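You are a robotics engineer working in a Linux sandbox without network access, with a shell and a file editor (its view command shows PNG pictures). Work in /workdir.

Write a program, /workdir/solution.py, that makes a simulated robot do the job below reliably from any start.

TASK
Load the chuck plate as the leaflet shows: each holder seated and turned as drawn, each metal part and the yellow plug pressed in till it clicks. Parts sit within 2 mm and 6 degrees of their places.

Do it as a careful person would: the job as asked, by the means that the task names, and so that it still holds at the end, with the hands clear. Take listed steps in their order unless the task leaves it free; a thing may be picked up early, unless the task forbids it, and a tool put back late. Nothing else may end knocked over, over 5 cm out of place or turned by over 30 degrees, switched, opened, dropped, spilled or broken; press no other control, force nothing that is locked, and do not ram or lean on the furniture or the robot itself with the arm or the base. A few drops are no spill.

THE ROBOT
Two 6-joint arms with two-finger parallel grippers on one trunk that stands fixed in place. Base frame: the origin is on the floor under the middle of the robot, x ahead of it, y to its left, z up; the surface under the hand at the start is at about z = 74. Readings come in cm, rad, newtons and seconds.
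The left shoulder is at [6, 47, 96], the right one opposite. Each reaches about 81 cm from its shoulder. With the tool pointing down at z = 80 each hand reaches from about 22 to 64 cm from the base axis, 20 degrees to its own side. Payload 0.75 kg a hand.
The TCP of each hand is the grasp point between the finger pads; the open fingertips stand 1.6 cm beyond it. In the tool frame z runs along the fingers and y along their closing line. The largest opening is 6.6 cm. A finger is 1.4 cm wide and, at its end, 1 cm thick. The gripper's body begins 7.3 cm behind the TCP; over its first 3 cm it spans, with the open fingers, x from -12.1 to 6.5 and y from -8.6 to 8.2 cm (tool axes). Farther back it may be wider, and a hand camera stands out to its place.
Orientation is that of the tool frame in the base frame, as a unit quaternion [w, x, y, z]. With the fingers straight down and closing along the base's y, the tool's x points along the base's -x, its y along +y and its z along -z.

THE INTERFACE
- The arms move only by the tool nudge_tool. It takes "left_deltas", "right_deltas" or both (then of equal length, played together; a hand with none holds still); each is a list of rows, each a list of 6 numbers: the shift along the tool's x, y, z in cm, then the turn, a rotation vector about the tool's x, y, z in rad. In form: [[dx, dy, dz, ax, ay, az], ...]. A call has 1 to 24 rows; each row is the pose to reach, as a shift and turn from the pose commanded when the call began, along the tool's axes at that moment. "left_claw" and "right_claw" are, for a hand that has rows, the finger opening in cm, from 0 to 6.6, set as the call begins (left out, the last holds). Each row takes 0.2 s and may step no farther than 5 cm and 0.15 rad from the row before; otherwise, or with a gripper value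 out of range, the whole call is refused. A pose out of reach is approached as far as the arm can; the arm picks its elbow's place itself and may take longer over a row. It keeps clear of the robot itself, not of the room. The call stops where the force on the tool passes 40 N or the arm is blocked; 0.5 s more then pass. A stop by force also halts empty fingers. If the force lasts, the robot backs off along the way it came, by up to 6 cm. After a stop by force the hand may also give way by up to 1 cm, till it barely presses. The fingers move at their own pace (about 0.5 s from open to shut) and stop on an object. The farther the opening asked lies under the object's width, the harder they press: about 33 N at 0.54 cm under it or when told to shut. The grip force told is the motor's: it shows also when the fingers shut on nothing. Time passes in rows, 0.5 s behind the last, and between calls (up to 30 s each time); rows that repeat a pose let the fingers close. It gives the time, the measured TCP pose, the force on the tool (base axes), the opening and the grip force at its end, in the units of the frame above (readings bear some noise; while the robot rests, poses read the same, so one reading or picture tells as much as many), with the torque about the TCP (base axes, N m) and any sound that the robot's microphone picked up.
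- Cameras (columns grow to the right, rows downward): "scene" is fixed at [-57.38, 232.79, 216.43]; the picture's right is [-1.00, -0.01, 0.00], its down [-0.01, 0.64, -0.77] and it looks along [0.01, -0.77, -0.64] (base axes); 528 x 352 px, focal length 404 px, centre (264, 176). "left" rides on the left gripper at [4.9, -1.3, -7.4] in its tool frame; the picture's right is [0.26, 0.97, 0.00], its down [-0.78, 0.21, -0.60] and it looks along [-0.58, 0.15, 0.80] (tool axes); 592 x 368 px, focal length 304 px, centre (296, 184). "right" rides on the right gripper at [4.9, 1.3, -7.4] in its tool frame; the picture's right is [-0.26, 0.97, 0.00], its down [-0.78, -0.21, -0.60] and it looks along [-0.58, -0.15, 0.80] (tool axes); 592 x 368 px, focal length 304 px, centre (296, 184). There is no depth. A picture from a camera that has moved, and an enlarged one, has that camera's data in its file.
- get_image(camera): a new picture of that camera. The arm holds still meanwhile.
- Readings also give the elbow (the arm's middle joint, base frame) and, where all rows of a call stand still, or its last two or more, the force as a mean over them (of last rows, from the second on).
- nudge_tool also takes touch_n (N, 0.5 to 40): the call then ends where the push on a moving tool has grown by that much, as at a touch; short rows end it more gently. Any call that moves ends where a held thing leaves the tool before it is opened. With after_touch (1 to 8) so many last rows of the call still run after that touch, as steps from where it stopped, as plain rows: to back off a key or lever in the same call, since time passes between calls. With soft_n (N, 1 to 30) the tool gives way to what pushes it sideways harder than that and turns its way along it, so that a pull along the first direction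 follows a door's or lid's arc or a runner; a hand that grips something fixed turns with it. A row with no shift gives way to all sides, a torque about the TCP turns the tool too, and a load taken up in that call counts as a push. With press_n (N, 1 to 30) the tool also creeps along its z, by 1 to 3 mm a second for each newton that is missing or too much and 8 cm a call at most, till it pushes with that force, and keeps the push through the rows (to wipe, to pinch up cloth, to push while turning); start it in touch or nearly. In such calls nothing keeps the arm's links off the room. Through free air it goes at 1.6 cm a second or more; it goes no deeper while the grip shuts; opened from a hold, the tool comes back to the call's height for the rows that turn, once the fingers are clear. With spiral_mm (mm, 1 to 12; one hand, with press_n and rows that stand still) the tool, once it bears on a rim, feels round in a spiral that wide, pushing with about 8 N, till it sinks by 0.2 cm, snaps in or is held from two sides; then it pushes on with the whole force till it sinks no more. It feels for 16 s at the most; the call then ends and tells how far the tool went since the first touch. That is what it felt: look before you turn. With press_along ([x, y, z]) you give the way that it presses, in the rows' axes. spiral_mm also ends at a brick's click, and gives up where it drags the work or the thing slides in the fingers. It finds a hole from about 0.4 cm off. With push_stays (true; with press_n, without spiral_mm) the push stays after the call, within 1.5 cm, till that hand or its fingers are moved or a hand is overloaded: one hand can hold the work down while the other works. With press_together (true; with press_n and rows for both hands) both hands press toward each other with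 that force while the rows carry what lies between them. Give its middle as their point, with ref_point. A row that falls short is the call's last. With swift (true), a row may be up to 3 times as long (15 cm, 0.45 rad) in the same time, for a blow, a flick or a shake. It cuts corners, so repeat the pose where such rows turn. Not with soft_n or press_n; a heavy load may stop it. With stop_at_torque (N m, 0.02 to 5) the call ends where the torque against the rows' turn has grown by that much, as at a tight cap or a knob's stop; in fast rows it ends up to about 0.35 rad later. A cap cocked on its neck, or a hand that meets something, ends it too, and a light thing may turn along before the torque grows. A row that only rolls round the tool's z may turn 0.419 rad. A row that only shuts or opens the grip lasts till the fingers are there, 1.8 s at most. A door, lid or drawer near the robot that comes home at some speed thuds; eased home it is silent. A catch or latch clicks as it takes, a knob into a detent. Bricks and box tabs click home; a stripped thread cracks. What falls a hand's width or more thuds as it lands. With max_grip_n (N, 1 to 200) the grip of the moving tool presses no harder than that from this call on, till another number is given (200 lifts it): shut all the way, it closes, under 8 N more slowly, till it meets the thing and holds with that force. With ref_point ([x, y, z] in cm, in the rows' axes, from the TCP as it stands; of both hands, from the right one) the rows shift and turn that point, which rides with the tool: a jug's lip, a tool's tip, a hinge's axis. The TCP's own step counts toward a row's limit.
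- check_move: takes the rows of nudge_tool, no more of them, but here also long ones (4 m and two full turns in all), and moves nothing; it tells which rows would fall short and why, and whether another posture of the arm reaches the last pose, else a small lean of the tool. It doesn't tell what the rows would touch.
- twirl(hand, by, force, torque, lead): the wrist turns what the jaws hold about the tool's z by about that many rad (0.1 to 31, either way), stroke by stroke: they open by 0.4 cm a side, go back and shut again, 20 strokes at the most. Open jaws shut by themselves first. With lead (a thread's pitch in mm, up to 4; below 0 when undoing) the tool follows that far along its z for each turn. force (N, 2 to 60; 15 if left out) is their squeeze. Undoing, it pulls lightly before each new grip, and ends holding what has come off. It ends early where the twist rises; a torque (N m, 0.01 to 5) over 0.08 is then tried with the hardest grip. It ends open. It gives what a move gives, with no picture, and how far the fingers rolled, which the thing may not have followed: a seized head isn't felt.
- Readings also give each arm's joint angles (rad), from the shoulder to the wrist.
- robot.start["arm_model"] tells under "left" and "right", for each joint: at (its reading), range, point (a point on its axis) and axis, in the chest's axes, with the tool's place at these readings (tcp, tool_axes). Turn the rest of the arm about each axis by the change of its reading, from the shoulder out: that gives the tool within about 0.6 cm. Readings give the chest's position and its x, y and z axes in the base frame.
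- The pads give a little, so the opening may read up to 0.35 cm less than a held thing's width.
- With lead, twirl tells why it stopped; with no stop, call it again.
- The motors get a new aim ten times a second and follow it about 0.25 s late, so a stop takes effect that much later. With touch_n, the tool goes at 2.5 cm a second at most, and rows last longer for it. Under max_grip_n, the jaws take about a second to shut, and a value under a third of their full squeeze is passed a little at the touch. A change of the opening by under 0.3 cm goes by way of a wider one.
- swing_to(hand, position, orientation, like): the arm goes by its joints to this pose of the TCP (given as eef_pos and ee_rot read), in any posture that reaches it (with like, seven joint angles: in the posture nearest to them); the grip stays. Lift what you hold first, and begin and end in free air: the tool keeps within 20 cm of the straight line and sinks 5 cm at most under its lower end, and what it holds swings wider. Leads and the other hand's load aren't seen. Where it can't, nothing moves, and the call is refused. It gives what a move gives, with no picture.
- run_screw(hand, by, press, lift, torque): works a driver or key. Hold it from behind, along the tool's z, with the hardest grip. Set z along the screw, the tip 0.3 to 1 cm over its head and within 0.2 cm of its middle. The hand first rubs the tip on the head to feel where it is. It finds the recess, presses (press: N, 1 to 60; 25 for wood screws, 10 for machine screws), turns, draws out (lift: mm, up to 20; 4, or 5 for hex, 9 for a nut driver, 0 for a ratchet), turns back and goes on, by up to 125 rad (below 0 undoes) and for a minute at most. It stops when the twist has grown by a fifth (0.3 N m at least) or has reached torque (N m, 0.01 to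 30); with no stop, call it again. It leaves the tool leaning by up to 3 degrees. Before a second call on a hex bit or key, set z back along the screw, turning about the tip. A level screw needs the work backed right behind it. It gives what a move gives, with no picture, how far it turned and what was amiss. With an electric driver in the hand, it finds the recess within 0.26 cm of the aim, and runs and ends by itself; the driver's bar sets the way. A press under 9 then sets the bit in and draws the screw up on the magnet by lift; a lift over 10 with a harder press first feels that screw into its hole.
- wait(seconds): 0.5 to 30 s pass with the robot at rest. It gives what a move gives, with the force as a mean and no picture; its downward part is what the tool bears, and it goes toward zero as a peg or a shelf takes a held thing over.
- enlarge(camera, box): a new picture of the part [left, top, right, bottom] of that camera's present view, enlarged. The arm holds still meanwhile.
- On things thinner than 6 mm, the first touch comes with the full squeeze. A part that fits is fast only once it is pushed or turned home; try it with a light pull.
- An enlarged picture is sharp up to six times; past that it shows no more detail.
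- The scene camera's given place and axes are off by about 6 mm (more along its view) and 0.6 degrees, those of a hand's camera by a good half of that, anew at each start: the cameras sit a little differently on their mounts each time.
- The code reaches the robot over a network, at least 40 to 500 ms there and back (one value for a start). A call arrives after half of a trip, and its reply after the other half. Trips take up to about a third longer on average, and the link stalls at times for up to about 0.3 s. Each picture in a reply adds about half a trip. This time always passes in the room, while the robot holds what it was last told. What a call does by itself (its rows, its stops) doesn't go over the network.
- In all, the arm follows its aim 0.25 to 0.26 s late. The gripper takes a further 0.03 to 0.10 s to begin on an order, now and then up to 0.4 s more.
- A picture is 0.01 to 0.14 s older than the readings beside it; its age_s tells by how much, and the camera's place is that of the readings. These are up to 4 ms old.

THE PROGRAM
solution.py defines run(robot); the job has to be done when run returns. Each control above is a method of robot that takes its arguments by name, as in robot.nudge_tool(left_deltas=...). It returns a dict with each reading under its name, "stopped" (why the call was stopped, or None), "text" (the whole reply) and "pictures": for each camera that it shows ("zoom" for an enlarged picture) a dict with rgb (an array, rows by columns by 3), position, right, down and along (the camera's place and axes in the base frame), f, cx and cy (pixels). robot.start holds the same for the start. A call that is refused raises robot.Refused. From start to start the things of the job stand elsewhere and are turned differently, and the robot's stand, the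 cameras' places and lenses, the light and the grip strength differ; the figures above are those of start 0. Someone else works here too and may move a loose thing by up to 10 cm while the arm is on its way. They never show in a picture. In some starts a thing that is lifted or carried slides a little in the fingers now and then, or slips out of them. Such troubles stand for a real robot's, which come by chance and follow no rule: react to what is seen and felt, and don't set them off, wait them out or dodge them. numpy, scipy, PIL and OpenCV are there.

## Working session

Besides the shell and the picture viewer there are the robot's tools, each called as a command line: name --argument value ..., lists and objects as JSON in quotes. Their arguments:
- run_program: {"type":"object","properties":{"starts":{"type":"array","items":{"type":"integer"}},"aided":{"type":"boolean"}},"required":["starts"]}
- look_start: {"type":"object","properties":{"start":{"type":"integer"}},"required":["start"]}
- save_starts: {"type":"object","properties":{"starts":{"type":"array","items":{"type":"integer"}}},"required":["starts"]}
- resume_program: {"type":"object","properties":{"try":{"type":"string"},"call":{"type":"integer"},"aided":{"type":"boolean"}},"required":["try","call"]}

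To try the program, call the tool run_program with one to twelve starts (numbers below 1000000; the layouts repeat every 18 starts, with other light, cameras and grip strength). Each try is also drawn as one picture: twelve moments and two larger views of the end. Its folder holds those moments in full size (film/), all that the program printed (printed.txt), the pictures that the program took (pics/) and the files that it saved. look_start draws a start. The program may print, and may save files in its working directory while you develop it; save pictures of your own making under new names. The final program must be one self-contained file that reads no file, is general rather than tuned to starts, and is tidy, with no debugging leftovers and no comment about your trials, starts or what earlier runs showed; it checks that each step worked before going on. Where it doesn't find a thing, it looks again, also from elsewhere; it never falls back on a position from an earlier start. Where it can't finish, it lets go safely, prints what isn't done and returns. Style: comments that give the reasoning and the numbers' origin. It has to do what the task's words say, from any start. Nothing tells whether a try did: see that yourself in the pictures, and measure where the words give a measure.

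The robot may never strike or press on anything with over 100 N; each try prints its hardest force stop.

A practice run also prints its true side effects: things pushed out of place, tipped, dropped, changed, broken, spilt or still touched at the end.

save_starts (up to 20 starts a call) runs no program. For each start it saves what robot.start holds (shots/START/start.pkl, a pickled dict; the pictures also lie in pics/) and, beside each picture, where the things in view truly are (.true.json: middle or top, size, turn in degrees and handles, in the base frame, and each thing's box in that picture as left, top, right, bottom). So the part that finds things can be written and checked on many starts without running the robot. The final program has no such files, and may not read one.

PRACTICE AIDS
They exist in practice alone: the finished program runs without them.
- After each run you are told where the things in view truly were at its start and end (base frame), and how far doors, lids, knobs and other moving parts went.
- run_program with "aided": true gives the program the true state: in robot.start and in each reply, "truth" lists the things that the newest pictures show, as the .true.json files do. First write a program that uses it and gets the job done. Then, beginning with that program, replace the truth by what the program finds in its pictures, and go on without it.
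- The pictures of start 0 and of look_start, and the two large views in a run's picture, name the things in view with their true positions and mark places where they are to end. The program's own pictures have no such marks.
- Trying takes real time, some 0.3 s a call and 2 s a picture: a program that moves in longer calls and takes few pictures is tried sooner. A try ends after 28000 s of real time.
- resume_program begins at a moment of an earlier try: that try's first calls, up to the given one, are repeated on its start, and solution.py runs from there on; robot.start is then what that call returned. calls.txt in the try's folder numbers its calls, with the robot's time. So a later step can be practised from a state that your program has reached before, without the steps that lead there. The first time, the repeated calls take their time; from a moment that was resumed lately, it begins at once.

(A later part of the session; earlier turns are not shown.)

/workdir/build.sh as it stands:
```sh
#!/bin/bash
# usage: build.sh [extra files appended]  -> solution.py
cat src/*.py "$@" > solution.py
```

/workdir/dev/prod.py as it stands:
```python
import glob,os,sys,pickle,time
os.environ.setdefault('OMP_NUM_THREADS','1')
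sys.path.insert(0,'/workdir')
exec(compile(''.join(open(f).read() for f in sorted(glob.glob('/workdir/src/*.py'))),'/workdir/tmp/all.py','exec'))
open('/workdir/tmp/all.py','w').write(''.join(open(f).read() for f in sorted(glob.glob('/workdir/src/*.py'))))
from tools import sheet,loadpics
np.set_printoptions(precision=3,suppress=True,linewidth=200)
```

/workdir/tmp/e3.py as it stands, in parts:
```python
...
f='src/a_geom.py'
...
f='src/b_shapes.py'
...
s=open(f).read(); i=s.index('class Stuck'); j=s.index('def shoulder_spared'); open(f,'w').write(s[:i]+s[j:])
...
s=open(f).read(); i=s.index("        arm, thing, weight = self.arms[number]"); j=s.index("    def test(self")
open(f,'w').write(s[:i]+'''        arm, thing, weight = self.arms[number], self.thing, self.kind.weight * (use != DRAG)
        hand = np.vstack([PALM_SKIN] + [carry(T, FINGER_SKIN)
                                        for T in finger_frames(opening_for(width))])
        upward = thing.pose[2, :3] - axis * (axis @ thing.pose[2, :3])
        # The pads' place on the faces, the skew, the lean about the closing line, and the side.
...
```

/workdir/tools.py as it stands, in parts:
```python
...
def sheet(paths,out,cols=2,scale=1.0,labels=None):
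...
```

run_program --starts '[108,109,110,111,112,113,114]'

```text
start 108: the program ran to its end; ended at 901 s after 379 calls; force stops 0; side effects: none; picture: runs/039_start108/film.png
truly, at the start (base frame, cm): sprung holder middle [40.0, 29.3, 77.5], turned 168.0 degrees; sprung holder middle [57.7, 29.9, 79.0], turned -93.0 degrees; sprung holder middle [63.8, 16.4, 76.5], turned -180.0 degrees; slit block middle [51.3, 1.2, 80.1], turned -91.0 degrees; brass comb middle [61.3, -20.7, 77.3], turned -55.0 degrees; dovetail punch middle [41.0, -19.0, 78.8], turned 114.0 degrees; blanking plug middle [46.7, -3.9, 77.0], turned 134.0 degrees; chuck plate middle [35.7, 5.0, 77.9], turned -90.0 degrees; chuck kit board middle [42.0, 3.0, 76.9], turned -90.0 degrees
truly, at the end (base frame, cm): sprung holder middle [36.5, 9.5, 80.8], turned -90.0 degrees; sprung holder middle [36.5, 18.5, 80.8], turned -180.0 degrees; sprung holder middle [36.5, -8.5, 80.8], turned 180.0 degrees; slit block middle [36.5, 18.5, 88.5], turned 0.0 degrees; brass comb middle [36.5, 9.5, 86.7], turned 90.0 degrees; dovetail punch middle [36.5, -8.5, 87.2], turned 0.0 degrees; blanking plug middle [36.5, 0.5, 80.4], turned 28.0 degrees; blue parts case middle [34.0, -46.0, 74.8], turned -8.0 degrees; brown mailer left inner wall middle [38.1, -57.6, 74.1], turned to 0.0 degrees (shut 90.0, open 0.0); red parts case middle [48.0, -45.5, 74.8], turned 7.0 degrees; brown mailer left wall top middle [38.1, -60.7, 74.1], turned to 0.0 degrees (shut 90.0, open 0.0); brown mailer left outer wall middle [38.1, -64.0, 74.1], turned to -0.0 degrees (shut 90.0, open 0.0); brown mailer left front ear middle [30.1, -65.0, 74.1], turned to -0.0 degrees (shut 90.0, open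 0.0); brown mailer left back ear middle [46.1, -64.9, 74.1], turned to 0.0 degrees (shut 90.0, open 0.0); brown mailer front wall middle [30.0, -76.0, 74.1], turned to -0.0 degrees (shut 90.0, open 0.0); brown mailer middle [38.1, -76.0, 74.1], turned -90.0 degrees
truly, parts that move: brown mailer left inner wall turns from 90 (shut) to 0 (open) degrees: 0 at the start, 0 to 0 on the way, 0 at the end; brown mailer left outer wall turns from 90 (shut) to 0 (open) degrees: -0 at the start, -0 to -0 on the way, -0 at the end; brown mailer left back ear turns from 90 (shut) to 0 (open) degrees: 0 at the start, 0 to 0 on the way, 0 at the end; brown mailer front wall turns from 90 (shut) to 0 (open) degrees: -0 at the start, -0 to -0 on the way, -0 at the end; brown mailer left wall top turns from 90 (shut) to 0 (open) degrees: 0 at the start, 0 to 0 on the way, 0 at the end; brown mailer left front ear turns from 90 (shut) to 0 (open) degrees: -0 at the start, -0 to -0 on the way, -0 at the end; brown mailer left lid wing turns from 90 (shut) to 0 (open) degrees: 0 at the start, 0 to 0 on the way, 0 at the end
The chuck plate is loaded.

start 109: the program ran to its end; ended at 864 s after 371 calls; force stops 0; side effects: none; picture: runs/039_start109/film.png
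truly, at the start (base frame, cm): sprung holder middle [57.8, 14.2, 79.0], turned -4.0 degrees; sprung holder middle [58.9, 5.7, 79.0], turned 56.0 degrees; sprung holder middle [60.6, 28.7, 79.0], turned -107.0 degrees; slit block middle [61.2, -21.1, 79.1], turned 143.0 degrees; brass comb middle [52.2, -21.5, 78.3], turned -108.0 degrees; dovetail punch middle [47.0, -5.7, 78.8], turned 74.0 degrees; blanking plug middle [33.8, -31.4, 76.0], turned -38.0 degrees; chuck plate middle [35.7, 5.0, 77.9], turned -90.0 degrees; chuck kit board middle [42.0, 3.0, 76.9], turned -90.0 degrees
truly, at the end (base frame, cm): sprung holder middle [36.4, 18.5, 80.8], turned 0.0 degrees; sprung holder middle [36.5, -8.5, 80.8], turned 0.0 degrees; sprung holder middle [36.5, 9.5, 80.8], turned -90.0 degrees; slit block middle [36.4, 18.5, 88.5], turned 0.0 degrees; brass comb middle [36.5, 9.5, 86.7], turned -90.0 degrees; dovetail punch middle [36.5, -8.5, 87.2], turned 0.0 degrees; blanking plug middle [36.5, 0.5, 80.4], turned 71.0 degrees; blue parts case middle [34.0, -46.0, 74.8], turned -8.0 degrees; brown mailer left inner wall middle [38.1, -57.6, 74.1], turned to 0.0 degrees (shut 90.0, open 0.0); red parts case middle [48.0, -45.5, 74.8], turned 7.0 degrees; brown mailer left wall top middle [38.1, -60.8, 74.1], turned to 0.0 degrees (shut 90.0, open 0.0); brown mailer left outer wall middle [38.1, -64.0, 74.1], turned to -0.0 degrees (shut 90.0, open 0.0); brown mailer left front ear middle [30.1, -65.0, 74.1], turned to -0.0 degrees (shut 90.0, open 0.0); brown mailer left back ear middle [46.1, -65.0, 74.1], turned to 0.0 degrees (shut 90.0, open 0.0)
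truly, parts that move: brown mailer left inner wall turns from 90 (shut) to 0 (open) degrees: 0 at the start, 0 to 0 on the way, 0 at the end; brown mailer left wall top turns from 90 (shut) to 0 (open) degrees: 0 at the start, 0 to 0 on the way, 0 at the end; brown mailer left front ear turns from 90 (shut) to 0 (open) degrees: -0 at the start, -0 to -0 on the way, -0 at the end; brown mailer left outer wall turns from 90 (shut) to 0 (open) degrees: -0 at the start, -0 to -0 on the way, -0 at the end; brown mailer left back ear turns from 90 (shut) to 0 (open) degrees: 0 at the start, 0 to 0 on the way, 0 at the end; brown mailer front wall turns from 90 (shut) to 0 (open) degrees: -0 at the start, -0 to -0 on the way, -0 at the end; brown mailer left lid wing turns from 90 (shut) to 0 (open) degrees: 0 at the start, 0 to 0 on the way, 0 at the end; brown mailer back wall turns from 90 (shut) to 0 (open) degrees: -0 at the start, -0 to -0 on the way, -0 at the end
the plug has not gone home
the plug has not gone home
The chuck plate is loaded.

start 110: the program ran to its end; ended at 746 s after 338 calls; force stops 0; side effects: none; picture: runs/039_start110/film.png
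truly, at the start (base frame, cm): sprung holder middle [60.8, 5.2, 79.0], turned -161.0 degrees; sprung holder middle [46.3, -6.3, 80.0], turned 15.0 degrees; sprung holder middle [54.0, -8.5, 80.0], turned -162.0 degrees; slit block middle [30.3, -25.9, 80.1], turned 178.0 degrees; brass comb middle [62.9, -23.2, 75.3], turned -178.0 degrees; dovetail punch middle [47.3, -30.8, 78.8], turned -38.0 degrees; blanking plug middle [38.0, -22.0, 77.0], turned -125.0 degrees; chuck plate middle [35.7, 0.0, 77.9], turned -90.0 degrees; chuck kit board middle [42.0, -2.0, 76.9], turned -90.0 degrees; blue parts case middle [34.0, -51.0, 74.8], turned -8.0 degrees; red parts case middle [48.0, -50.5, 74.8], turned 7.0 degrees
truly, at the end (base frame, cm): sprung holder middle [36.5, 13.5, 80.8], turned -180.0 degrees; sprung holder middle [36.5, -13.5, 80.8], turned 0.0 degrees; sprung holder middle [36.5, 4.5, 80.8], turned -90.0 degrees; slit block middle [36.5, 13.5, 88.5], turned -180.0 degrees; brass comb middle [36.5, 4.5, 86.7], turned -90.0 degrees; dovetail punch middle [36.5, -13.5, 87.2], turned 0.0 degrees; blanking plug middle [36.5, -4.5, 80.4], turned 133.0 degrees; blue parts case middle [34.0, -51.0, 74.8], turned -8.0 degrees; red parts case middle [48.0, -50.5, 74.8], turned 7.0 degrees; brown mailer left inner wall middle [38.1, -62.6, 74.1], turned to 0.0 degrees (shut 90.0, open 0.0); brown mailer left wall top middle [38.1, -65.8, 74.1], turned to 0.0 degrees (shut 90.0, open 0.0); brown mailer left outer wall middle [38.1, -69.0, 74.1], turned to -0.0 degrees (shut 90.0, open 0.0); brown mailer left front ear middle [30.1, -70.0, 74.1], turned to -0.0 degrees (shut 90.0, open 0.0); brown mailer left back ear middle [46.1, -70.0, 74.1], turned to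 0.0 degrees (shut 90.0, open 0.0)
truly, parts that move: brown mailer left inner wall turns from 90 (shut) to 0 (open) degrees: 0 at the start, 0 to 0 on the way, 0 at the end; brown mailer left wall top turns from 90 (shut) to 0 (open) degrees: 0 at the start, 0 to 0 on the way, 0 at the end; brown mailer left outer wall turns from 90 (shut) to 0 (open) degrees: -0 at the start, -0 to -0 on the way, -0 at the end; brown mailer left front ear turns from 90 (shut) to 0 (open) degrees: -0 at the start, -0 to -0 on the way, -0 at the end; brown mailer left back ear turns from 90 (shut) to 0 (open) degrees: 0 at the start, 0 to 0 on the way, 0 at the end; brown mailer left lid wing turns from 90 (shut) to 0 (open) degrees: 0 at the start, 0 to 0 on the way, 0 at the end; brown mailer front wall turns from 90 (shut) to 0 (open) degrees: -0 at the start, -0 to -0 on the way, -0 at the end
the brass comb is not where it was
The chuck plate is loaded.

start 111: the program ran to its end; ended at 347 s after 75 calls; force stops 0; side effects: none; picture: runs/039_start111/film.png
truly, at the start (base frame, cm): sprung holder middle [58.5, 22.4, 79.0], turned 178.0 degrees; sprung holder middle [47.4, 6.2, 80.3], turned 166.0 degrees; sprung holder middle [58.9, -13.6, 79.0], turned -51.0 degrees; slit block middle [48.5, -17.4, 80.1], turned -171.0 degrees; brass comb middle [28.9, -35.9, 78.3], turned 105.0 degrees; dovetail punch middle [59.2, -30.2, 77.8], turned 6.0 degrees; blanking plug middle [45.0, -28.6, 77.0], turned 18.0 degrees; chuck plate middle [35.7, -5.0, 77.9], turned -90.0 degrees; chuck kit board middle [42.0, -7.0, 76.9], turned -90.0 degrees; blue parts case middle [34.0, -56.0, 74.8], turned -8.0 degrees; red parts case middle [48.0, -55.5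, 74.8], turned 7.0 degrees; chuck plate leaflet middle [76.4, 0.4, 87.3], turned -84.0 degrees
truly, at the end (base frame, cm): sprung holder middle [58.5, 22.4, 79.0], turned 178.0 degrees; sprung holder middle [47.4, 6.2, 80.3], turned 166.0 degrees; sprung holder middle [58.9, -13.6, 79.0], turned -51.0 degrees; slit block middle [48.5, -17.4, 80.1], turned -171.0 degrees; brass comb middle [28.9, -35.9, 78.3], turned 105.0 degrees; dovetail punch middle [59.2, -30.2, 77.8], turned 6.0 degrees; blanking plug middle [45.0, -28.6, 77.0], turned 18.0 degrees; blue parts case middle [34.0, -56.0, 74.8], turned -8.0 degrees; red parts case middle [48.0, -55.5, 74.8], turned 7.0 degrees; brown mailer left inner wall middle [38.1, -67.6, 74.1], turned to 0.0 degrees (shut 90.0, open 0.0); brown mailer left wall top middle [38.1, -70.8, 74.1], turned to 0.0 degrees (shut 90.0, open 0.0); brown mailer left outer wall middle [38.1, -74.0, 74.1], turned to -0.0 degrees (shut 90.0, open 0.0); brown mailer left front ear middle [30.1, -75.0, 74.1], turned to -0.0 degrees (shut 90.0, open 0.0)
truly, parts that move: brown mailer left inner wall turns from 90 (shut) to 0 (open) degrees: 0 at the start, 0 to 0 on the way, 0 at the end; brown mailer left wall top turns from 90 (shut) to 0 (open) degrees: 0 at the start, 0 to 0 on the way, 0 at the end; brown mailer left outer wall turns from 90 (shut) to 0 (open) degrees: -0 at the start, -0 to -0 on the way, -0 at the end; brown mailer left front ear turns from 90 (shut) to 0 (open) degrees: -0 at the start, -0 to -0 on the way, -0 at the end; brown mailer left back ear turns from 90 (shut) to 0 (open) degrees: 0 at the start, 0 to 0 on the way, 0 at the end; brown mailer left lid wing turns from 90 (shut) to 0 (open) degrees: 0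 at the start, 0 to 0 on the way, 0 at the end; brown mailer back wall turns from 90 (shut) to 0 (open) degrees: -0 at the start, -0 to -0 on the way, -0 at the end; brown mailer lid turns from 90 (shut) to 0 (open) degrees: -0 at the start, -0 to -0 on the way, -0 at the end
Not done: the holder at chuck 1, the holder at chuck 2, the holder at chuck 4, the slit block at chuck 1, the brass comb at chuck 2, the dovetail punch at chuck 4, the plug at chuck 3

start 112: the program ran to its end; ended at 816 s after 338 calls; force stops 0; side effects: none; picture: runs/039_start112/film.png
truly, at the start (base frame, cm): sprung holder middle [59.5, 17.4, 79.0], turned 55.0 degrees; sprung holder middle [59.2, 28.5, 79.0], turned -79.0 degrees; sprung holder middle [50.7, 9.0, 80.0], turned -151.0 degrees; slit block middle [40.9, -13.2, 80.1], turned -163.0 degrees; brass comb middle [46.5, -3.7, 78.3], turned -23.0 degrees; dovetail punch middle [61.3, 6.5, 77.8], turned -158.0 degrees; blanking plug middle [55.2, -16.1, 77.0], turned 84.0 degrees; blue parts case middle [34.0, -36.0, 74.8], turned -8.0 degrees; chuck plate middle [35.7, 15.0, 77.9], turned -90.0 degrees; red parts case middle [48.0, -35.5, 74.8], turned 7.0 degrees; chuck kit board middle [42.0, 13.0, 76.9], turned -90.0 degrees
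truly, at the end (base frame, cm): sprung holder middle [36.5, 1.5, 80.8], turned 0.0 degrees; sprung holder middle [36.5, 28.5, 80.8], turned 0.0 degrees; sprung holder middle [36.5, 19.5, 80.8], turned -90.0 degrees; slit block middle [36.5, 28.5, 88.5], turned 0.0 degrees; brass comb middle [36.5, 19.5, 86.7], turned -90.0 degrees; dovetail punch middle [36.5, 1.5, 87.2], turned 180.0 degrees; blanking plug middle [36.5, 10.5, 80.4], turned 19.0 degrees; brown mailer left inner wall middle [38.1, -47.6, 74.1], turned to 0.0 degrees (shut 90.0, open 0.0); brown mailer left wall top middle [38.1, -50.8, 74.1], turned to 0.0 degrees (shut 90.0, open 0.0); blue parts case middle [34.0, -36.0, 74.8], turned -8.0 degrees; brown mailer left front ear middle [30.1, -55.0, 74.1], turned to -0.0 degrees (shut 90.0, open 0.0); brown mailer left outer wall middle [38.1, -54.0, 74.1], turned to -0.0 degrees (shut 90.0, open 0.0); brown mailer left back ear middle [46.1, -55.0, 74.1], turned to 0.0 degrees (shut 90.0, open 0.0); red parts case middle [48.0, -35.5, 74.8], turned 7.0 degrees; brown mailer front wall middle [30.0, -66.0, 74.1], turned to -0.0 degrees (shut 90.0, open 0.0); brown mailer middle [38.1, -66.0, 74.1], turned -90.0 degrees
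truly, parts that move: brown mailer left inner wall turns from 90 (shut) to 0 (open) degrees: 0 at the start, 0 to 0 on the way, 0 at the end; brown mailer left wall top turns from 90 (shut) to 0 (open) degrees: 0 at the start, 0 to 0 on the way, 0 at the end; brown mailer left front ear turns from 90 (shut) to 0 (open) degrees: -0 at the start, -0 to -0 on the way, -0 at the end; brown mailer left outer wall turns from 90 (shut) to 0 (open) degrees: -0 at the start, -0 to -0 on the way, -0 at the end; brown mailer left back ear turns from 90 (shut) to 0 (open) degrees: 0 at the start, 0 to 0 on the way, 0 at the end; brown mailer front wall turns from 90 (shut) to 0 (open) degrees: -0 at the start, -0 to -0 on the way, -0 at the end; brown mailer left lid wing turns from 90 (shut) to 0 (open) degrees: 0 at the start, 0 to 0 on the way, 0 at the end; brown mailer back wall turns from 90 (shut) to 0 (open) degrees: -0 at the start, -0 to -0 on the way, -0 at the end
the dovetail punch has slid in the fingers
The chuck plate is loaded.

start 113: the program ran to its end; ended at 743 s after 318 calls; force stops 0; side effects: none; picture: runs/039_start113/film.png
truly, at the start (base frame, cm): sprung holder middle [47.3, 26.4, 79.0], turned 125.0 degrees; sprung holder middle [44.9, 5.0, 77.9], turned -55.0 degrees; sprung holder middle [59.7, 12.7, 79.0], turned -63.0 degrees; slit block middle [36.6, -44.3, 75.3], turned 0.0 degrees; brass comb middle [54.4, -6.1, 78.3], turned 108.0 degrees; dovetail punch middle [47.8, -33.0, 78.8], turned -53.0 degrees; brown mailer left outer wall middle [38.1, -74.0, 74.1], turned to -0.0 degrees (shut 90.0, open 0.0); brown mailer left back ear middle [46.1, -75.0, 74.1], turned to 0.0 degrees (shut 90.0, open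 0.0); brown mailer left wall top middle [38.1, -70.8, 74.1], turned to 0.0 degrees (shut 90.0, open 0.0); brown mailer middle [38.1, -86.0, 74.1], turned -90.0 degrees; brown mailer left inner wall middle [38.1, -67.6, 74.1], turned to 0.0 degrees (shut 90.0, open 0.0); brown mailer back wall middle [46.3, -86.0, 74.1], turned to -0.0 degrees (shut 90.0, open 0.0); brown mailer left lid wing middle [54.3, -75.9, 74.1], turned to 0.0 degrees (shut 90.0, open 0.0); brown mailer lid middle [54.2, -86.0, 74.1], turned to -0.0 degrees (shut 90.0, open 0.0); brown mailer right back ear middle [46.1, -97.0, 74.1], turned to 0.0 degrees (shut 90.0, open 0.0); brown mailer right outer wall middle [38.1, -98.0, 74.1], turned to -0.0 degrees (shut 90.0, open 0.0)
truly, at the end (base frame, cm): sprung holder middle [36.4, 8.5, 80.8], turned -180.0 degrees; sprung holder middle [36.5, -18.5, 80.8], turned 180.0 degrees; sprung holder middle [36.4, -0.5, 80.8], turned -90.0 degrees; slit block middle [36.4, 8.5, 88.5], turned -180.0 degrees; brass comb middle [36.4, -0.5, 86.7], turned 90.0 degrees; dovetail punch middle [36.5, -18.5, 87.2], turned 0.0 degrees; blanking plug middle [36.5, -9.5, 80.4], turned 146.0 degrees; blue parts case middle [34.0, -56.0, 74.8], turned -8.0 degrees; red parts case middle [48.0, -55.5, 74.8], turned 7.0 degrees; brown mailer left inner wall middle [38.1, -67.6, 74.1], turned to 0.0 degrees (shut 90.0, open 0.0); brown mailer left wall top middle [38.1, -70.8, 74.1], turned to 0.0 degrees (shut 90.0, open 0.0); brown mailer left outer wall middle [38.1, -74.0, 74.1], turned to -0.0 degrees (shut 90.0, open 0.0); brown mailer left front ear middle [30.1, -75.0, 74.1], turned to -0.0 degrees (shut 90.0, open 0.0)
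truly, parts that move: brown mailer left outer wall turns from 90 (shut) to 0 (open) degrees: -0 at the start, -0 to -0 on the way, -0 at the end; brown mailer left back ear turns from 90 (shut) to 0 (open) degrees: 0 at the start, 0 to 0 on the way, 0 at the end; brown mailer left wall top turns from 90 (shut) to 0 (open) degrees: 0 at the start, 0 to 0 on the way, 0 at the end; brown mailer left inner wall turns from 90 (shut) to 0 (open) degrees: 0 at the start, 0 to 0 on the way, 0 at the end; brown mailer back wall turns from 90 (shut) to 0 (open) degrees: -0 at the start, -0 to -0 on the way, -0 at the end; brown mailer left lid wing turns from 90 (shut) to 0 (open) degrees: 0 at the start, 0 to 0 on the way, 0 at the end; brown mailer lid turns from 90 (shut) to 0 (open) degrees: -0 at the start, -0 to -0 on the way, -0 at the end; brown mailer right back ear turns from 90 (shut) to 0 (open) degrees: 0 at the start, 0 to 0 on the way, 0 at the end
The chuck plate is loaded.

start 114: the program ran to its end; ended at 1117 s after 477 calls; force stops 1, the hardest at 40 N; side effects: none; picture: runs/039_start114/film.png
truly, at the start (base frame, cm): sprung holder middle [50.6, 7.3, 80.0], turned 180.0 degrees; sprung holder middle [65.7, 32.7, 79.0], turned -89.0 degrees; sprung holder middle [68.2, 12.2, 76.5], turned 151.0 degrees; slit block middle [49.5, -14.9, 80.1], turned 89.0 degrees; brass comb middle [32.7, -18.2, 78.3], turned -118.0 degrees; dovetail punch middle [54.0, -21.6, 78.8], turned -111.0 degrees; blanking plug middle [55.4, -15.5, 77.0], turned -23.0 degrees; brown mailer front wall middle [35.0, -71.0, 74.1], turned to -0.0 degrees (shut 90.0, open 0.0); brown mailer right front ear middle [35.1, -82.0, 74.1], turned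 to -0.0 degrees (shut 90.0, open 0.0); brown mailer middle [43.1, -71.0, 74.1], turned -90.0 degrees; brown mailer left front ear middle [35.1, -59.9, 74.1], turned to -0.0 degrees (shut 90.0, open 0.0); brown mailer right outer wall middle [43.1, -83.0, 74.1], turned to -0.0 degrees (shut 90.0, open 0.0); brown mailer left outer wall middle [43.1, -59.0, 74.1], turned to -0.0 degrees (shut 90.0, open 0.0); brown mailer right wall top middle [43.1, -86.2, 74.1], turned to 0.0 degrees (shut 90.0, open 0.0); chuck plate middle [40.7, 10.0, 77.9], turned -90.0 degrees; brown mailer back wall middle [51.3, -71.0, 74.1], turned to -0.0 degrees (shut 90.0, open 0.0)
truly, at the end (base frame, cm): sprung holder middle [41.5, 23.5, 80.8], turned 0.0 degrees; sprung holder middle [41.5, 14.5, 80.8], turned -89.0 degrees; sprung holder middle [41.5, -3.5, 80.8], turned -180.0 degrees; slit block middle [41.5, 23.5, 88.5], turned 179.0 degrees; brass comb middle [41.5, 14.5, 86.7], turned 91.0 degrees; dovetail punch middle [41.5, -3.5, 87.2], turned -180.0 degrees; blanking plug middle [41.5, 5.5, 80.4], turned -78.0 degrees; blue parts case middle [39.0, -41.0, 74.8], turned -8.0 degrees; brown mailer left inner wall middle [43.1, -52.6, 74.1], turned to 0.0 degrees (shut 90.0, open 0.0); brown mailer left front ear middle [35.1, -59.9, 74.1], turned to -0.0 degrees (shut 90.0, open 0.0); brown mailer left wall top middle [43.1, -55.7, 74.1], turned to 0.0 degrees (shut 90.0, open 0.0); brown mailer left outer wall middle [43.1, -59.0, 74.1], turned to -0.0 degrees (shut 90.0, open 0.0); red parts case middle [53.0, -40.5, 74.8], turned 7.0 degrees; brown mailer left back ear middle [51.1, -59.9, 74.1], turned to 0.0 degrees (shut 90.0, open 0.0); brown mailer front wall middle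 [35.0, -71.0, 74.1], turned to -0.0 degrees (shut 90.0, open 0.0); brown mailer middle [43.1, -71.0, 74.1], turned -90.0 degrees
truly, parts that move: brown mailer front wall turns from 90 (shut) to 0 (open) degrees: -0 at the start, -0 to -0 on the way, -0 at the end; brown mailer right front ear turns from 90 (shut) to 0 (open) degrees: -0 at the start, -0 to -0 on the way, -0 at the end; brown mailer left front ear turns from 90 (shut) to 0 (open) degrees: -0 at the start, -0 to -0 on the way, -0 at the end; brown mailer right outer wall turns from 90 (shut) to 0 (open) degrees: -0 at the start, -0 to -0 on the way, -0 at the end; brown mailer left outer wall turns from 90 (shut) to 0 (open) degrees: -0 at the start, -0 to -0 on the way, -0 at the end; brown mailer right wall top turns from 90 (shut) to 0 (open) degrees: 0 at the start, 0 to 0 on the way, 0 at the end; brown mailer back wall turns from 90 (shut) to 0 (open) degrees: -0 at the start, -0 to -0 on the way, -0 at the end; brown mailer left inner wall turns from 90 (shut) to 0 (open) degrees: 0 at the start, 0 to 0 on the way, 0 at the end
the holder has slid in the fingers
the slit block has slid in the fingers
the brass comb has slid in the fingers
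the dovetail punch slipped out of the fingers
the dovetail punch has not reached its place
the dovetail punch has slid in the fingers
The chuck plate is loaded.
```

```bash
cd /workdir && ls runs/039_start111 runs/039_start111/pics | head -120 | tr '\n' ' '; echo; cut -c1-110 runs/039_start111/calls.txt | head -80; sort -k3 -n -r tmp/mon.txt | head -3; cat dev/data.py dev/d2.py; cat sh.py
```

```text
runs/039_start111: calls.txt film film.png pics printed.txt solution.py  runs/039_start111/pics: 000_left.json 000_left.png 000_right.json 000_right.png 000_scene.json 000_scene.png 004_left.json 004_left.png 008_left.json 008_left.png 012_left.json 012_left.png 019_left.json 019_left.png 026_left.json 026_left.png 029_left.json 029_left.png 032_left.json 032_left.png 038_right.json 038_right.png 040_right.json 040_right.png 043_right.json 043_right.png 046_right.json 046_right.png 050_right.json 050_right.png 054_right.json 054_right.png 061_left.json 061_left.png 064_left.json 064_left.png 068_left.json 068_left.png 070_left.json 070_left.png 073_left.json 073_left.png 078_left.json 078_left.png 084_right.json 084_right.png 088_right.json 088_right.png 090_right.json 090_right.png 093_right.json 093_right.png 095_right.json 095_right.png 098_right.json 098_right.png 
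1 2.9 s nudge_tool
2 5.1 s nudge_tool
3 5.5 s get_image
4 13.0 s nudge_tool
5 17.4 s nudge_tool
6 17.7 s get_image
7 24.0 s nudge_tool
8 27.9 s nudge_tool
9 28.2 s get_image
10 34.7 s nudge_tool
11 38.7 s nudge_tool
12 42.8 s nudge_tool
13 45.0 s nudge_tool
14 45.3 s get_image
15 52.0 s nudge_tool
16 56.5 s nudge_tool
17 60.9 s nudge_tool
18 62.9 s nudge_tool
19 63.2 s get_image
20 71.0 s nudge_tool
21 71.3 s get_image
22 76.9 s nudge_tool
23 77.3 s get_image
24 82.4 s nudge_tool
25 86.4 s nudge_tool
26 92.1 s nudge_tool
27 92.4 s get_image
28 96.8 s nudge_tool
29 97.1 s get_image
30 105.5 s nudge_tool
31 105.8 s get_image
32 114.5 s nudge_tool
33 114.8 s get_image
34 120.5 s nudge_tool
35 124.5 s nudge_tool
36 124.8 s get_image
37 131.4 s nudge_tool
38 135.2 s nudge_tool
39 135.5 s get_image
40 169.0 s nudge_tool
41 172.5 s nudge_tool
42 180.2 s nudge_tool
43 184.9 s nudge_tool
44 185.2 s get_image
45 192.9 s nudge_tool
46 193.2 s get_image
47 201.9 s nudge_tool
48 206.2 s nudge_tool
49 206.6 s get_image
50 213.1 s nudge_tool
51 213.4 s get_image
52 223.8 s nudge_tool
53 224.1 s get_image
54 232.1 s nudge_tool
55 236.3 s nudge_tool
56 240.8 s nudge_tool
57 241.1 s get_image
58 247.6 s nudge_tool
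59 251.9 s nudge_tool
60 260.3 s nudge_tool
61 264.3 s nudge_tool
62 264.6 s get_image
63 273.5 s nudge_tool
64 278.5 s nudge_tool
65 278.8 s get_image
66 285.4 s nudge_tool
67 285.7 s get_image
68 292.2 s nudge_tool
69 292.5 s get_image
70 301.7 s nudge_tool
71 302.0 s get_image
72 309.8 s nudge_tool
73 310.1 s get_image
74 343.4 s nudge_tool
75 346.6 s nudge_tool
bash: line 86: setsid: command not found
# offline access to the survey data
RUNS={0:'006',1:'006',2:'007',5:'008',10:'008',16:'008'}
NAMES={'sprung holder':'holder','slit block':'slit block','brass comb':'comb','dovetail punch':'punch','blanking plug':'plug','chuck plate leaflet':'leaflet'}
def mkshot(d):
    s=Shot.__new__(Shot); s.pictures=[Picture(p) for p in d['pics']]; s.pose=d['pose']; s.covariance=d['cov']; s.maps={}
    s.fingers=[(FINGER_SOLIDS,T) for T in d['fingers']]
    s.others=[(S,T) for S,T in zip((PALM_SOLIDS,FOREARM_SOLIDS,FINGER_SOLIDS,FINGER_SOLIDS),d['others'])]; s.registered=d['reg']
    return s
def truths(lists):
    out=[]; P=None
    for L in lists:
        for t in L or []:
            if t['name']=='chuck plate': P=np.array([*t['centre'][:2],75])
    for L in lists:
        for t in L or []:
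            if t['name'] in NAMES and not any(n==NAMES[t['name']] and norm(c-(np.array(t['centre'])-P))<1 for n,c,_,_ in out): out.append((NAMES[t['name']],np.array(t['centre'])-P,t['yaw'],t['tilt']))
    return out,P
def survey_data(k):
    L,X=pickle.load(open(f'/workdir/runs/{RUNS.get(k,"010")}_start{k}/log.pkl','rb'))
    return [mkshot(d) for d in X['shots']],*truths(X['truth']),X
def overlay(shot,bodies,pic=0,scale=1,screens=()):
    p=shot.pictures[pic]; im=cv2.resize(np.ascontiguousarray((255*(p.rgb[:,:,::-1]/255.)**0.8).astype(np.uint8)),None,fx=scale,fy=scale,interpolation=cv2.INTER_CUBIC)
    for b,c in zip(bodies,itertools.cycle([(0,0,255),(0,255,0),(255,0,255),(255,255,0),(0,255,255),(255,128,0)])):
        some=shot.edges(b,list(screens)+screens_of([o for o in bodies if o is not b]))
        for u,v in (p.project(carry(inverse(shot.pose)@b.pose,b.shape.points[some]))+.5)*scale-.5:
            if 0<=u<im.shape[1]-1 and 0<=v<im.shape[0]-1: im[int(v+.5),int(u+.5)]=c
    return cv2.rotate(im,cv2.ROTATE_180)
exec(open('dev/prod.py').read()); exec(open('dev/data.py').read())
board=Body(board_shape(),pose()); LF=leaflet_shape()
def DEBUG(S,b):
    n,c,y,tl=min(T,key=lambda r:norm(r[1]-b.pose[:3,3]))
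    if b.kind is None:
        n,c,y,tl=[r for r in T if r[0]=='leaflet'][0]; print('  leaflet m %.2f f %.0f r %.2f'%(b.merit,b.found,b.found/b.seen),carry(inverse(b.pose),c).round(1),'dyaw %.0f'%(np.arctan2(b.pose[1,0],b.pose[0,0])/DEG-90-y)); return
    d=norm(c-b.pose[:3,3]); ok=d<.4 and n in b.kind.name
    if not ok or b.merit<.29 or b.found/b.seen<.68 or '-v' in sys.argv:
      print('  ',b.kind.name,'OK' if ok else 'FALSE','m %.2f f %.0f r %.2f'%(b.merit,b.found,b.found/b.seen),S.colour(b.shape,b.pose).astype(int),'gap %.2f d %.2f'%(S.gap(b.kind,b.pose),d),n,'dyaw %.0f'%((np.arctan2(b.pose[1,0],b.pose[0,0])/DEG-y+90)%180-90),'tilt %.0f/%d'%(np.arccos(b.pose[2,2])/DEG,tl))
for k in [int(a) for a in sys.argv[1:] if a!='-v']:
    shots,T,P,X=survey_data(k); t=time.time()
    S=Search(shots,[board]); L=S.leaflet(LF)
    if L: S.know(L)
    F=S.things([k_ for k_ in KINDS for _ in range(k_.count)],grid(np.arange(-12,37.),np.arange(-50,42.),[0]))
    bad=[]
    for b in F:
        n,c,y,tl=min(T,key=lambda r:norm(r[1]-b.pose[:3,3])); tilt=np.arccos(b.pose[2,2])/DEG
        if b.kind is SLIT_BLOCK: tilt=min(tilt,180-tilt)
        if norm(c-b.pose[:3,3])>.4 or n not in b.kind.name or abs(tilt-tl)>5 or (tl==0 and n!='plug' and abs((np.arctan2(b.pose[1,0],b.pose[0,0])/DEG-y+90)%180-90)>4): bad.append(b.kind.name)
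    print(k,'found',len(F),'bad',bad,'t %.0f'%(time.time()-t),flush=True)
    pickle.dump(([(b.kind.name,b.pose) for b in F],L and L.pose,P),open(f'tmp/found{k}.pkl','wb'))
import sys,cv2,glob
from tools import sheet
fs=[f for a in sys.argv[2:] for f in sorted(glob.glob('runs/%s/%s'%(sys.argv[1],a)))]
sheet([cv2.imread(f) for f in fs],'tmp/s.png',2 if len(fs)<=4 else 3,1.3 if len(fs)<=4 else 0.85,[f.split('/')[-1] for f in fs])
```

```bash
cd /workdir && python - <<'EOF'
import cv2,glob
from tools import sheet
fs=sorted(glob.glob('runs/039_start111/pics/0*_left.png')+glob.glob('runs/039_start111/pics/0*_right.png'))[2:14]
sheet([cv2.rotate(cv2.imread(f),cv2.ROTATE_180) for f in fs],'tmp/s.png',3,0.85,[f.split('/')[-1] for f in fs])
EOF
cat runs/039_start111/pics/004_left.json; cat dev/prod.py
```

```text
{"position": [22.72, 8.9, 118.22], "right": [-0.2543, 0.967, 0.013], "down": [0.821, 0.2087, 0.5314], "along": [0.5111, 0.1458, -0.847], "f": 304.0, "cx": 296.0, "cy": 184.0, "age_s": 0.054}import glob,os,sys,pickle,time
os.environ.setdefault('OMP_NUM_THREADS','1')
sys.path.insert(0,'/workdir')
exec(compile(''.join(open(f).read() for f in sorted(glob.glob('/workdir/src/*.py'))),'/workdir/tmp/all.py','exec'))
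open('/workdir/tmp/all.py','w').write(''.join(open(f).read() for f in sorted(glob.glob('/workdir/src/*.py'))))
from tools import sheet,loadpics
np.set_printoptions(precision=3,suppress=True,linewidth=200)
```

View /workdir/tmp/s.png

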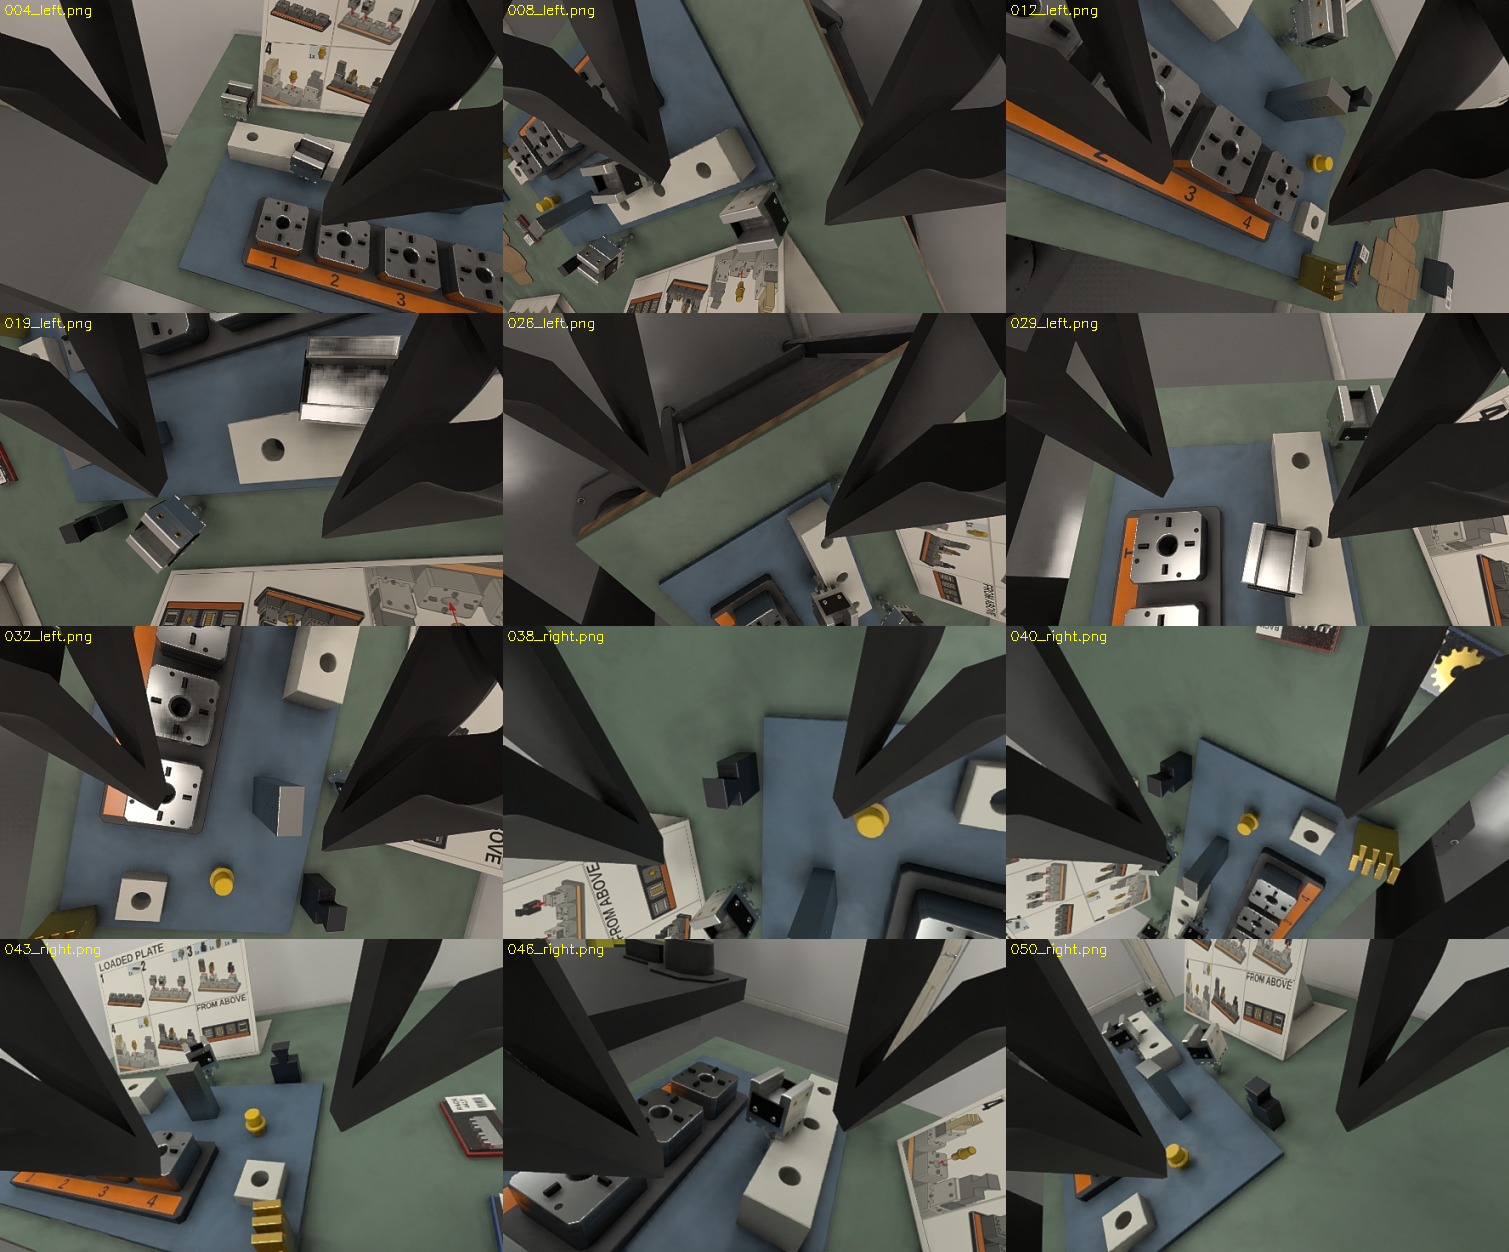

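```bash
cd /workdir && ./build.sh dev/log.py && (nohup tmp/mon.sh > tmp/mon.txt 2>&1 &) ; sleep 6; cat tmp/mon.txt
```

```text
22:39:35 used 282 load 0.03 rss 14 13 4 3 3 3 3 3 2 2 1 0 0 0 
22:39:40 used 282 load 0.03 rss 14 13 4 3 3 3 3 3 2 2 1 0 0 0 
```

run_program --starts '[111,109]'

```text
start 111: the program ran to its end; ended at 618 s after 270 calls; force stops 0; side effects: none; picture: runs/040_start111/film.png
truly, at the start (base frame, cm): sprung holder middle [58.5, 22.4, 79.0], turned 178.0 degrees; sprung holder middle [47.4, 6.2, 80.3], turned 166.0 degrees; sprung holder middle [58.9, -13.6, 79.0], turned -51.0 degrees; slit block middle [48.5, -17.4, 80.1], turned -171.0 degrees; brass comb middle [28.9, -35.9, 78.3], turned 105.0 degrees; dovetail punch middle [59.2, -30.2, 77.8], turned 6.0 degrees; blanking plug middle [45.0, -28.6, 77.0], turned 18.0 degrees; chuck plate middle [35.7, -5.0, 77.9], turned -90.0 degrees; chuck kit board middle [42.0, -7.0, 76.9], turned -90.0 degrees; blue parts case middle [34.0, -56.0, 74.8], turned -8.0 degrees; red parts case middle [48.0, -55.5, 74.8], turned 7.0 degrees; chuck plate leaflet middle [76.4, 0.4, 87.3], turned -84.0 degrees
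truly, at the end (base frame, cm): sprung holder middle [36.5, -0.5, 80.8], turned -90.0 degrees; sprung holder middle [36.5, 8.5, 80.8], turned -180.0 degrees; sprung holder middle [36.5, -18.5, 80.8], turned 0.0 degrees; slit block middle [36.5, 8.5, 88.5], turned 180.0 degrees; brass comb middle [36.5, -0.5, 86.7], turned 90.0 degrees; dovetail punch middle [36.5, -18.5, 87.2], turned 0.0 degrees; blanking plug middle [36.5, -9.5, 80.4], turned -60.0 degrees; blue parts case middle [34.0, -56.0, 74.8], turned -8.0 degrees; red parts case middle [48.0, -55.5, 74.8], turned 7.0 degrees; brown mailer left inner wall middle [38.1, -67.6, 74.1], turned to 0.0 degrees (shut 90.0, open 0.0); brown mailer left wall top middle [38.1, -70.8, 74.1], turned to 0.0 degrees (shut 90.0, open 0.0); brown mailer left outer wall middle [38.1, -74.0, 74.1], turned to -0.0 degrees (shut 90.0, open 0.0); brown mailer left front ear middle [30.1, -75.0, 74.1], turned to -0.0 degrees (shut 90.0, open 0.0)
truly, parts that move: brown mailer left inner wall turns from 90 (shut) to 0 (open) degrees: 0 at the start, 0 to 0 on the way, 0 at the end; brown mailer left wall top turns from 90 (shut) to 0 (open) degrees: 0 at the start, 0 to 0 on the way, 0 at the end; brown mailer left outer wall turns from 90 (shut) to 0 (open) degrees: -0 at the start, -0 to -0 on the way, -0 at the end; brown mailer left front ear turns from 90 (shut) to 0 (open) degrees: -0 at the start, -0 to -0 on the way, -0 at the end; brown mailer left back ear turns from 90 (shut) to 0 (open) degrees: 0 at the start, 0 to 0 on the way, 0 at the end
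The chuck plate is loaded.

start 109: the program ran to its end; ended at 734 s after 310 calls; force stops 0; side effects: none; picture: runs/040_start109/film.png
truly, at the start (base frame, cm): sprung holder middle [57.8, 14.2, 79.0], turned -4.0 degrees; sprung holder middle [58.9, 5.7, 79.0], turned 56.0 degrees; sprung holder middle [60.6, 28.7, 79.0], turned -107.0 degrees; slit block middle [61.2, -21.1, 79.1], turned 143.0 degrees; brass comb middle [52.2, -21.5, 78.3], turned -108.0 degrees; dovetail punch middle [47.0, -5.7, 78.8], turned 74.0 degrees; blanking plug middle [33.8, -31.4, 76.0], turned -38.0 degrees; chuck plate middle [35.7, 5.0, 77.9], turned -90.0 degrees; chuck kit board middle [42.0, 3.0, 76.9], turned -90.0 degrees
truly, at the end (base frame, cm): sprung holder middle [36.5, 18.5, 80.8], turned 0.0 degrees; sprung holder middle [36.5, -8.5, 80.8], turned 0.0 degrees; sprung holder middle [36.5, 9.5, 80.8], turned -90.0 degrees; slit block middle [36.5, 18.5, 88.5], turned 0.0 degrees; brass comb middle [36.5, 9.5, 86.7], turned -90.0 degrees; dovetail punch middle [36.5, -8.5, 87.2], turned 0.0 degrees; blanking plug middle [36.5, 0.5, 80.4], turned -137.0 degrees; blue parts case middle [34.0, -46.0, 74.8], turned -8.0 degrees; brown mailer left inner wall middle [38.1, -57.6, 74.1], turned to 0.0 degrees (shut 90.0, open 0.0); red parts case middle [48.0, -45.5, 74.8], turned 7.0 degrees; brown mailer left wall top middle [38.1, -60.8, 74.1], turned to 0.0 degrees (shut 90.0, open 0.0); brown mailer left outer wall middle [38.1, -64.0, 74.1], turned to -0.0 degrees (shut 90.0, open 0.0); brown mailer left front ear middle [30.1, -65.0, 74.1], turned to -0.0 degrees (shut 90.0, open 0.0); brown mailer left back ear middle [46.1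, -65.0, 74.1], turned to 0.0 degrees (shut 90.0, open 0.0)
truly, parts that move: brown mailer left inner wall turns from 90 (shut) to 0 (open) degrees: 0 at the start, 0 to 0 on the way, 0 at the end; brown mailer left wall top turns from 90 (shut) to 0 (open) degrees: 0 at the start, 0 to 0 on the way, 0 at the end; brown mailer left front ear turns from 90 (shut) to 0 (open) degrees: -0 at the start, -0 to -0 on the way, -0 at the end; brown mailer left outer wall turns from 90 (shut) to 0 (open) degrees: -0 at the start, -0 to -0 on the way, -0 at the end; brown mailer left back ear turns from 90 (shut) to 0 (open) degrees: 0 at the start, 0 to 0 on the way, 0 at the end; brown mailer front wall turns from 90 (shut) to 0 (open) degrees: -0 at the start, -0 to -0 on the way, -0 at the end; brown mailer left lid wing turns from 90 (shut) to 0 (open) degrees: 0 at the start, 0 to 0 on the way, 0 at the end
The chuck plate is loaded.
```

save_starts --starts '[111]'

```text
shots/111: start.pkl, pics/000_scene.true.json, pics/000_right.true.json, pics/000_left.true.json
```

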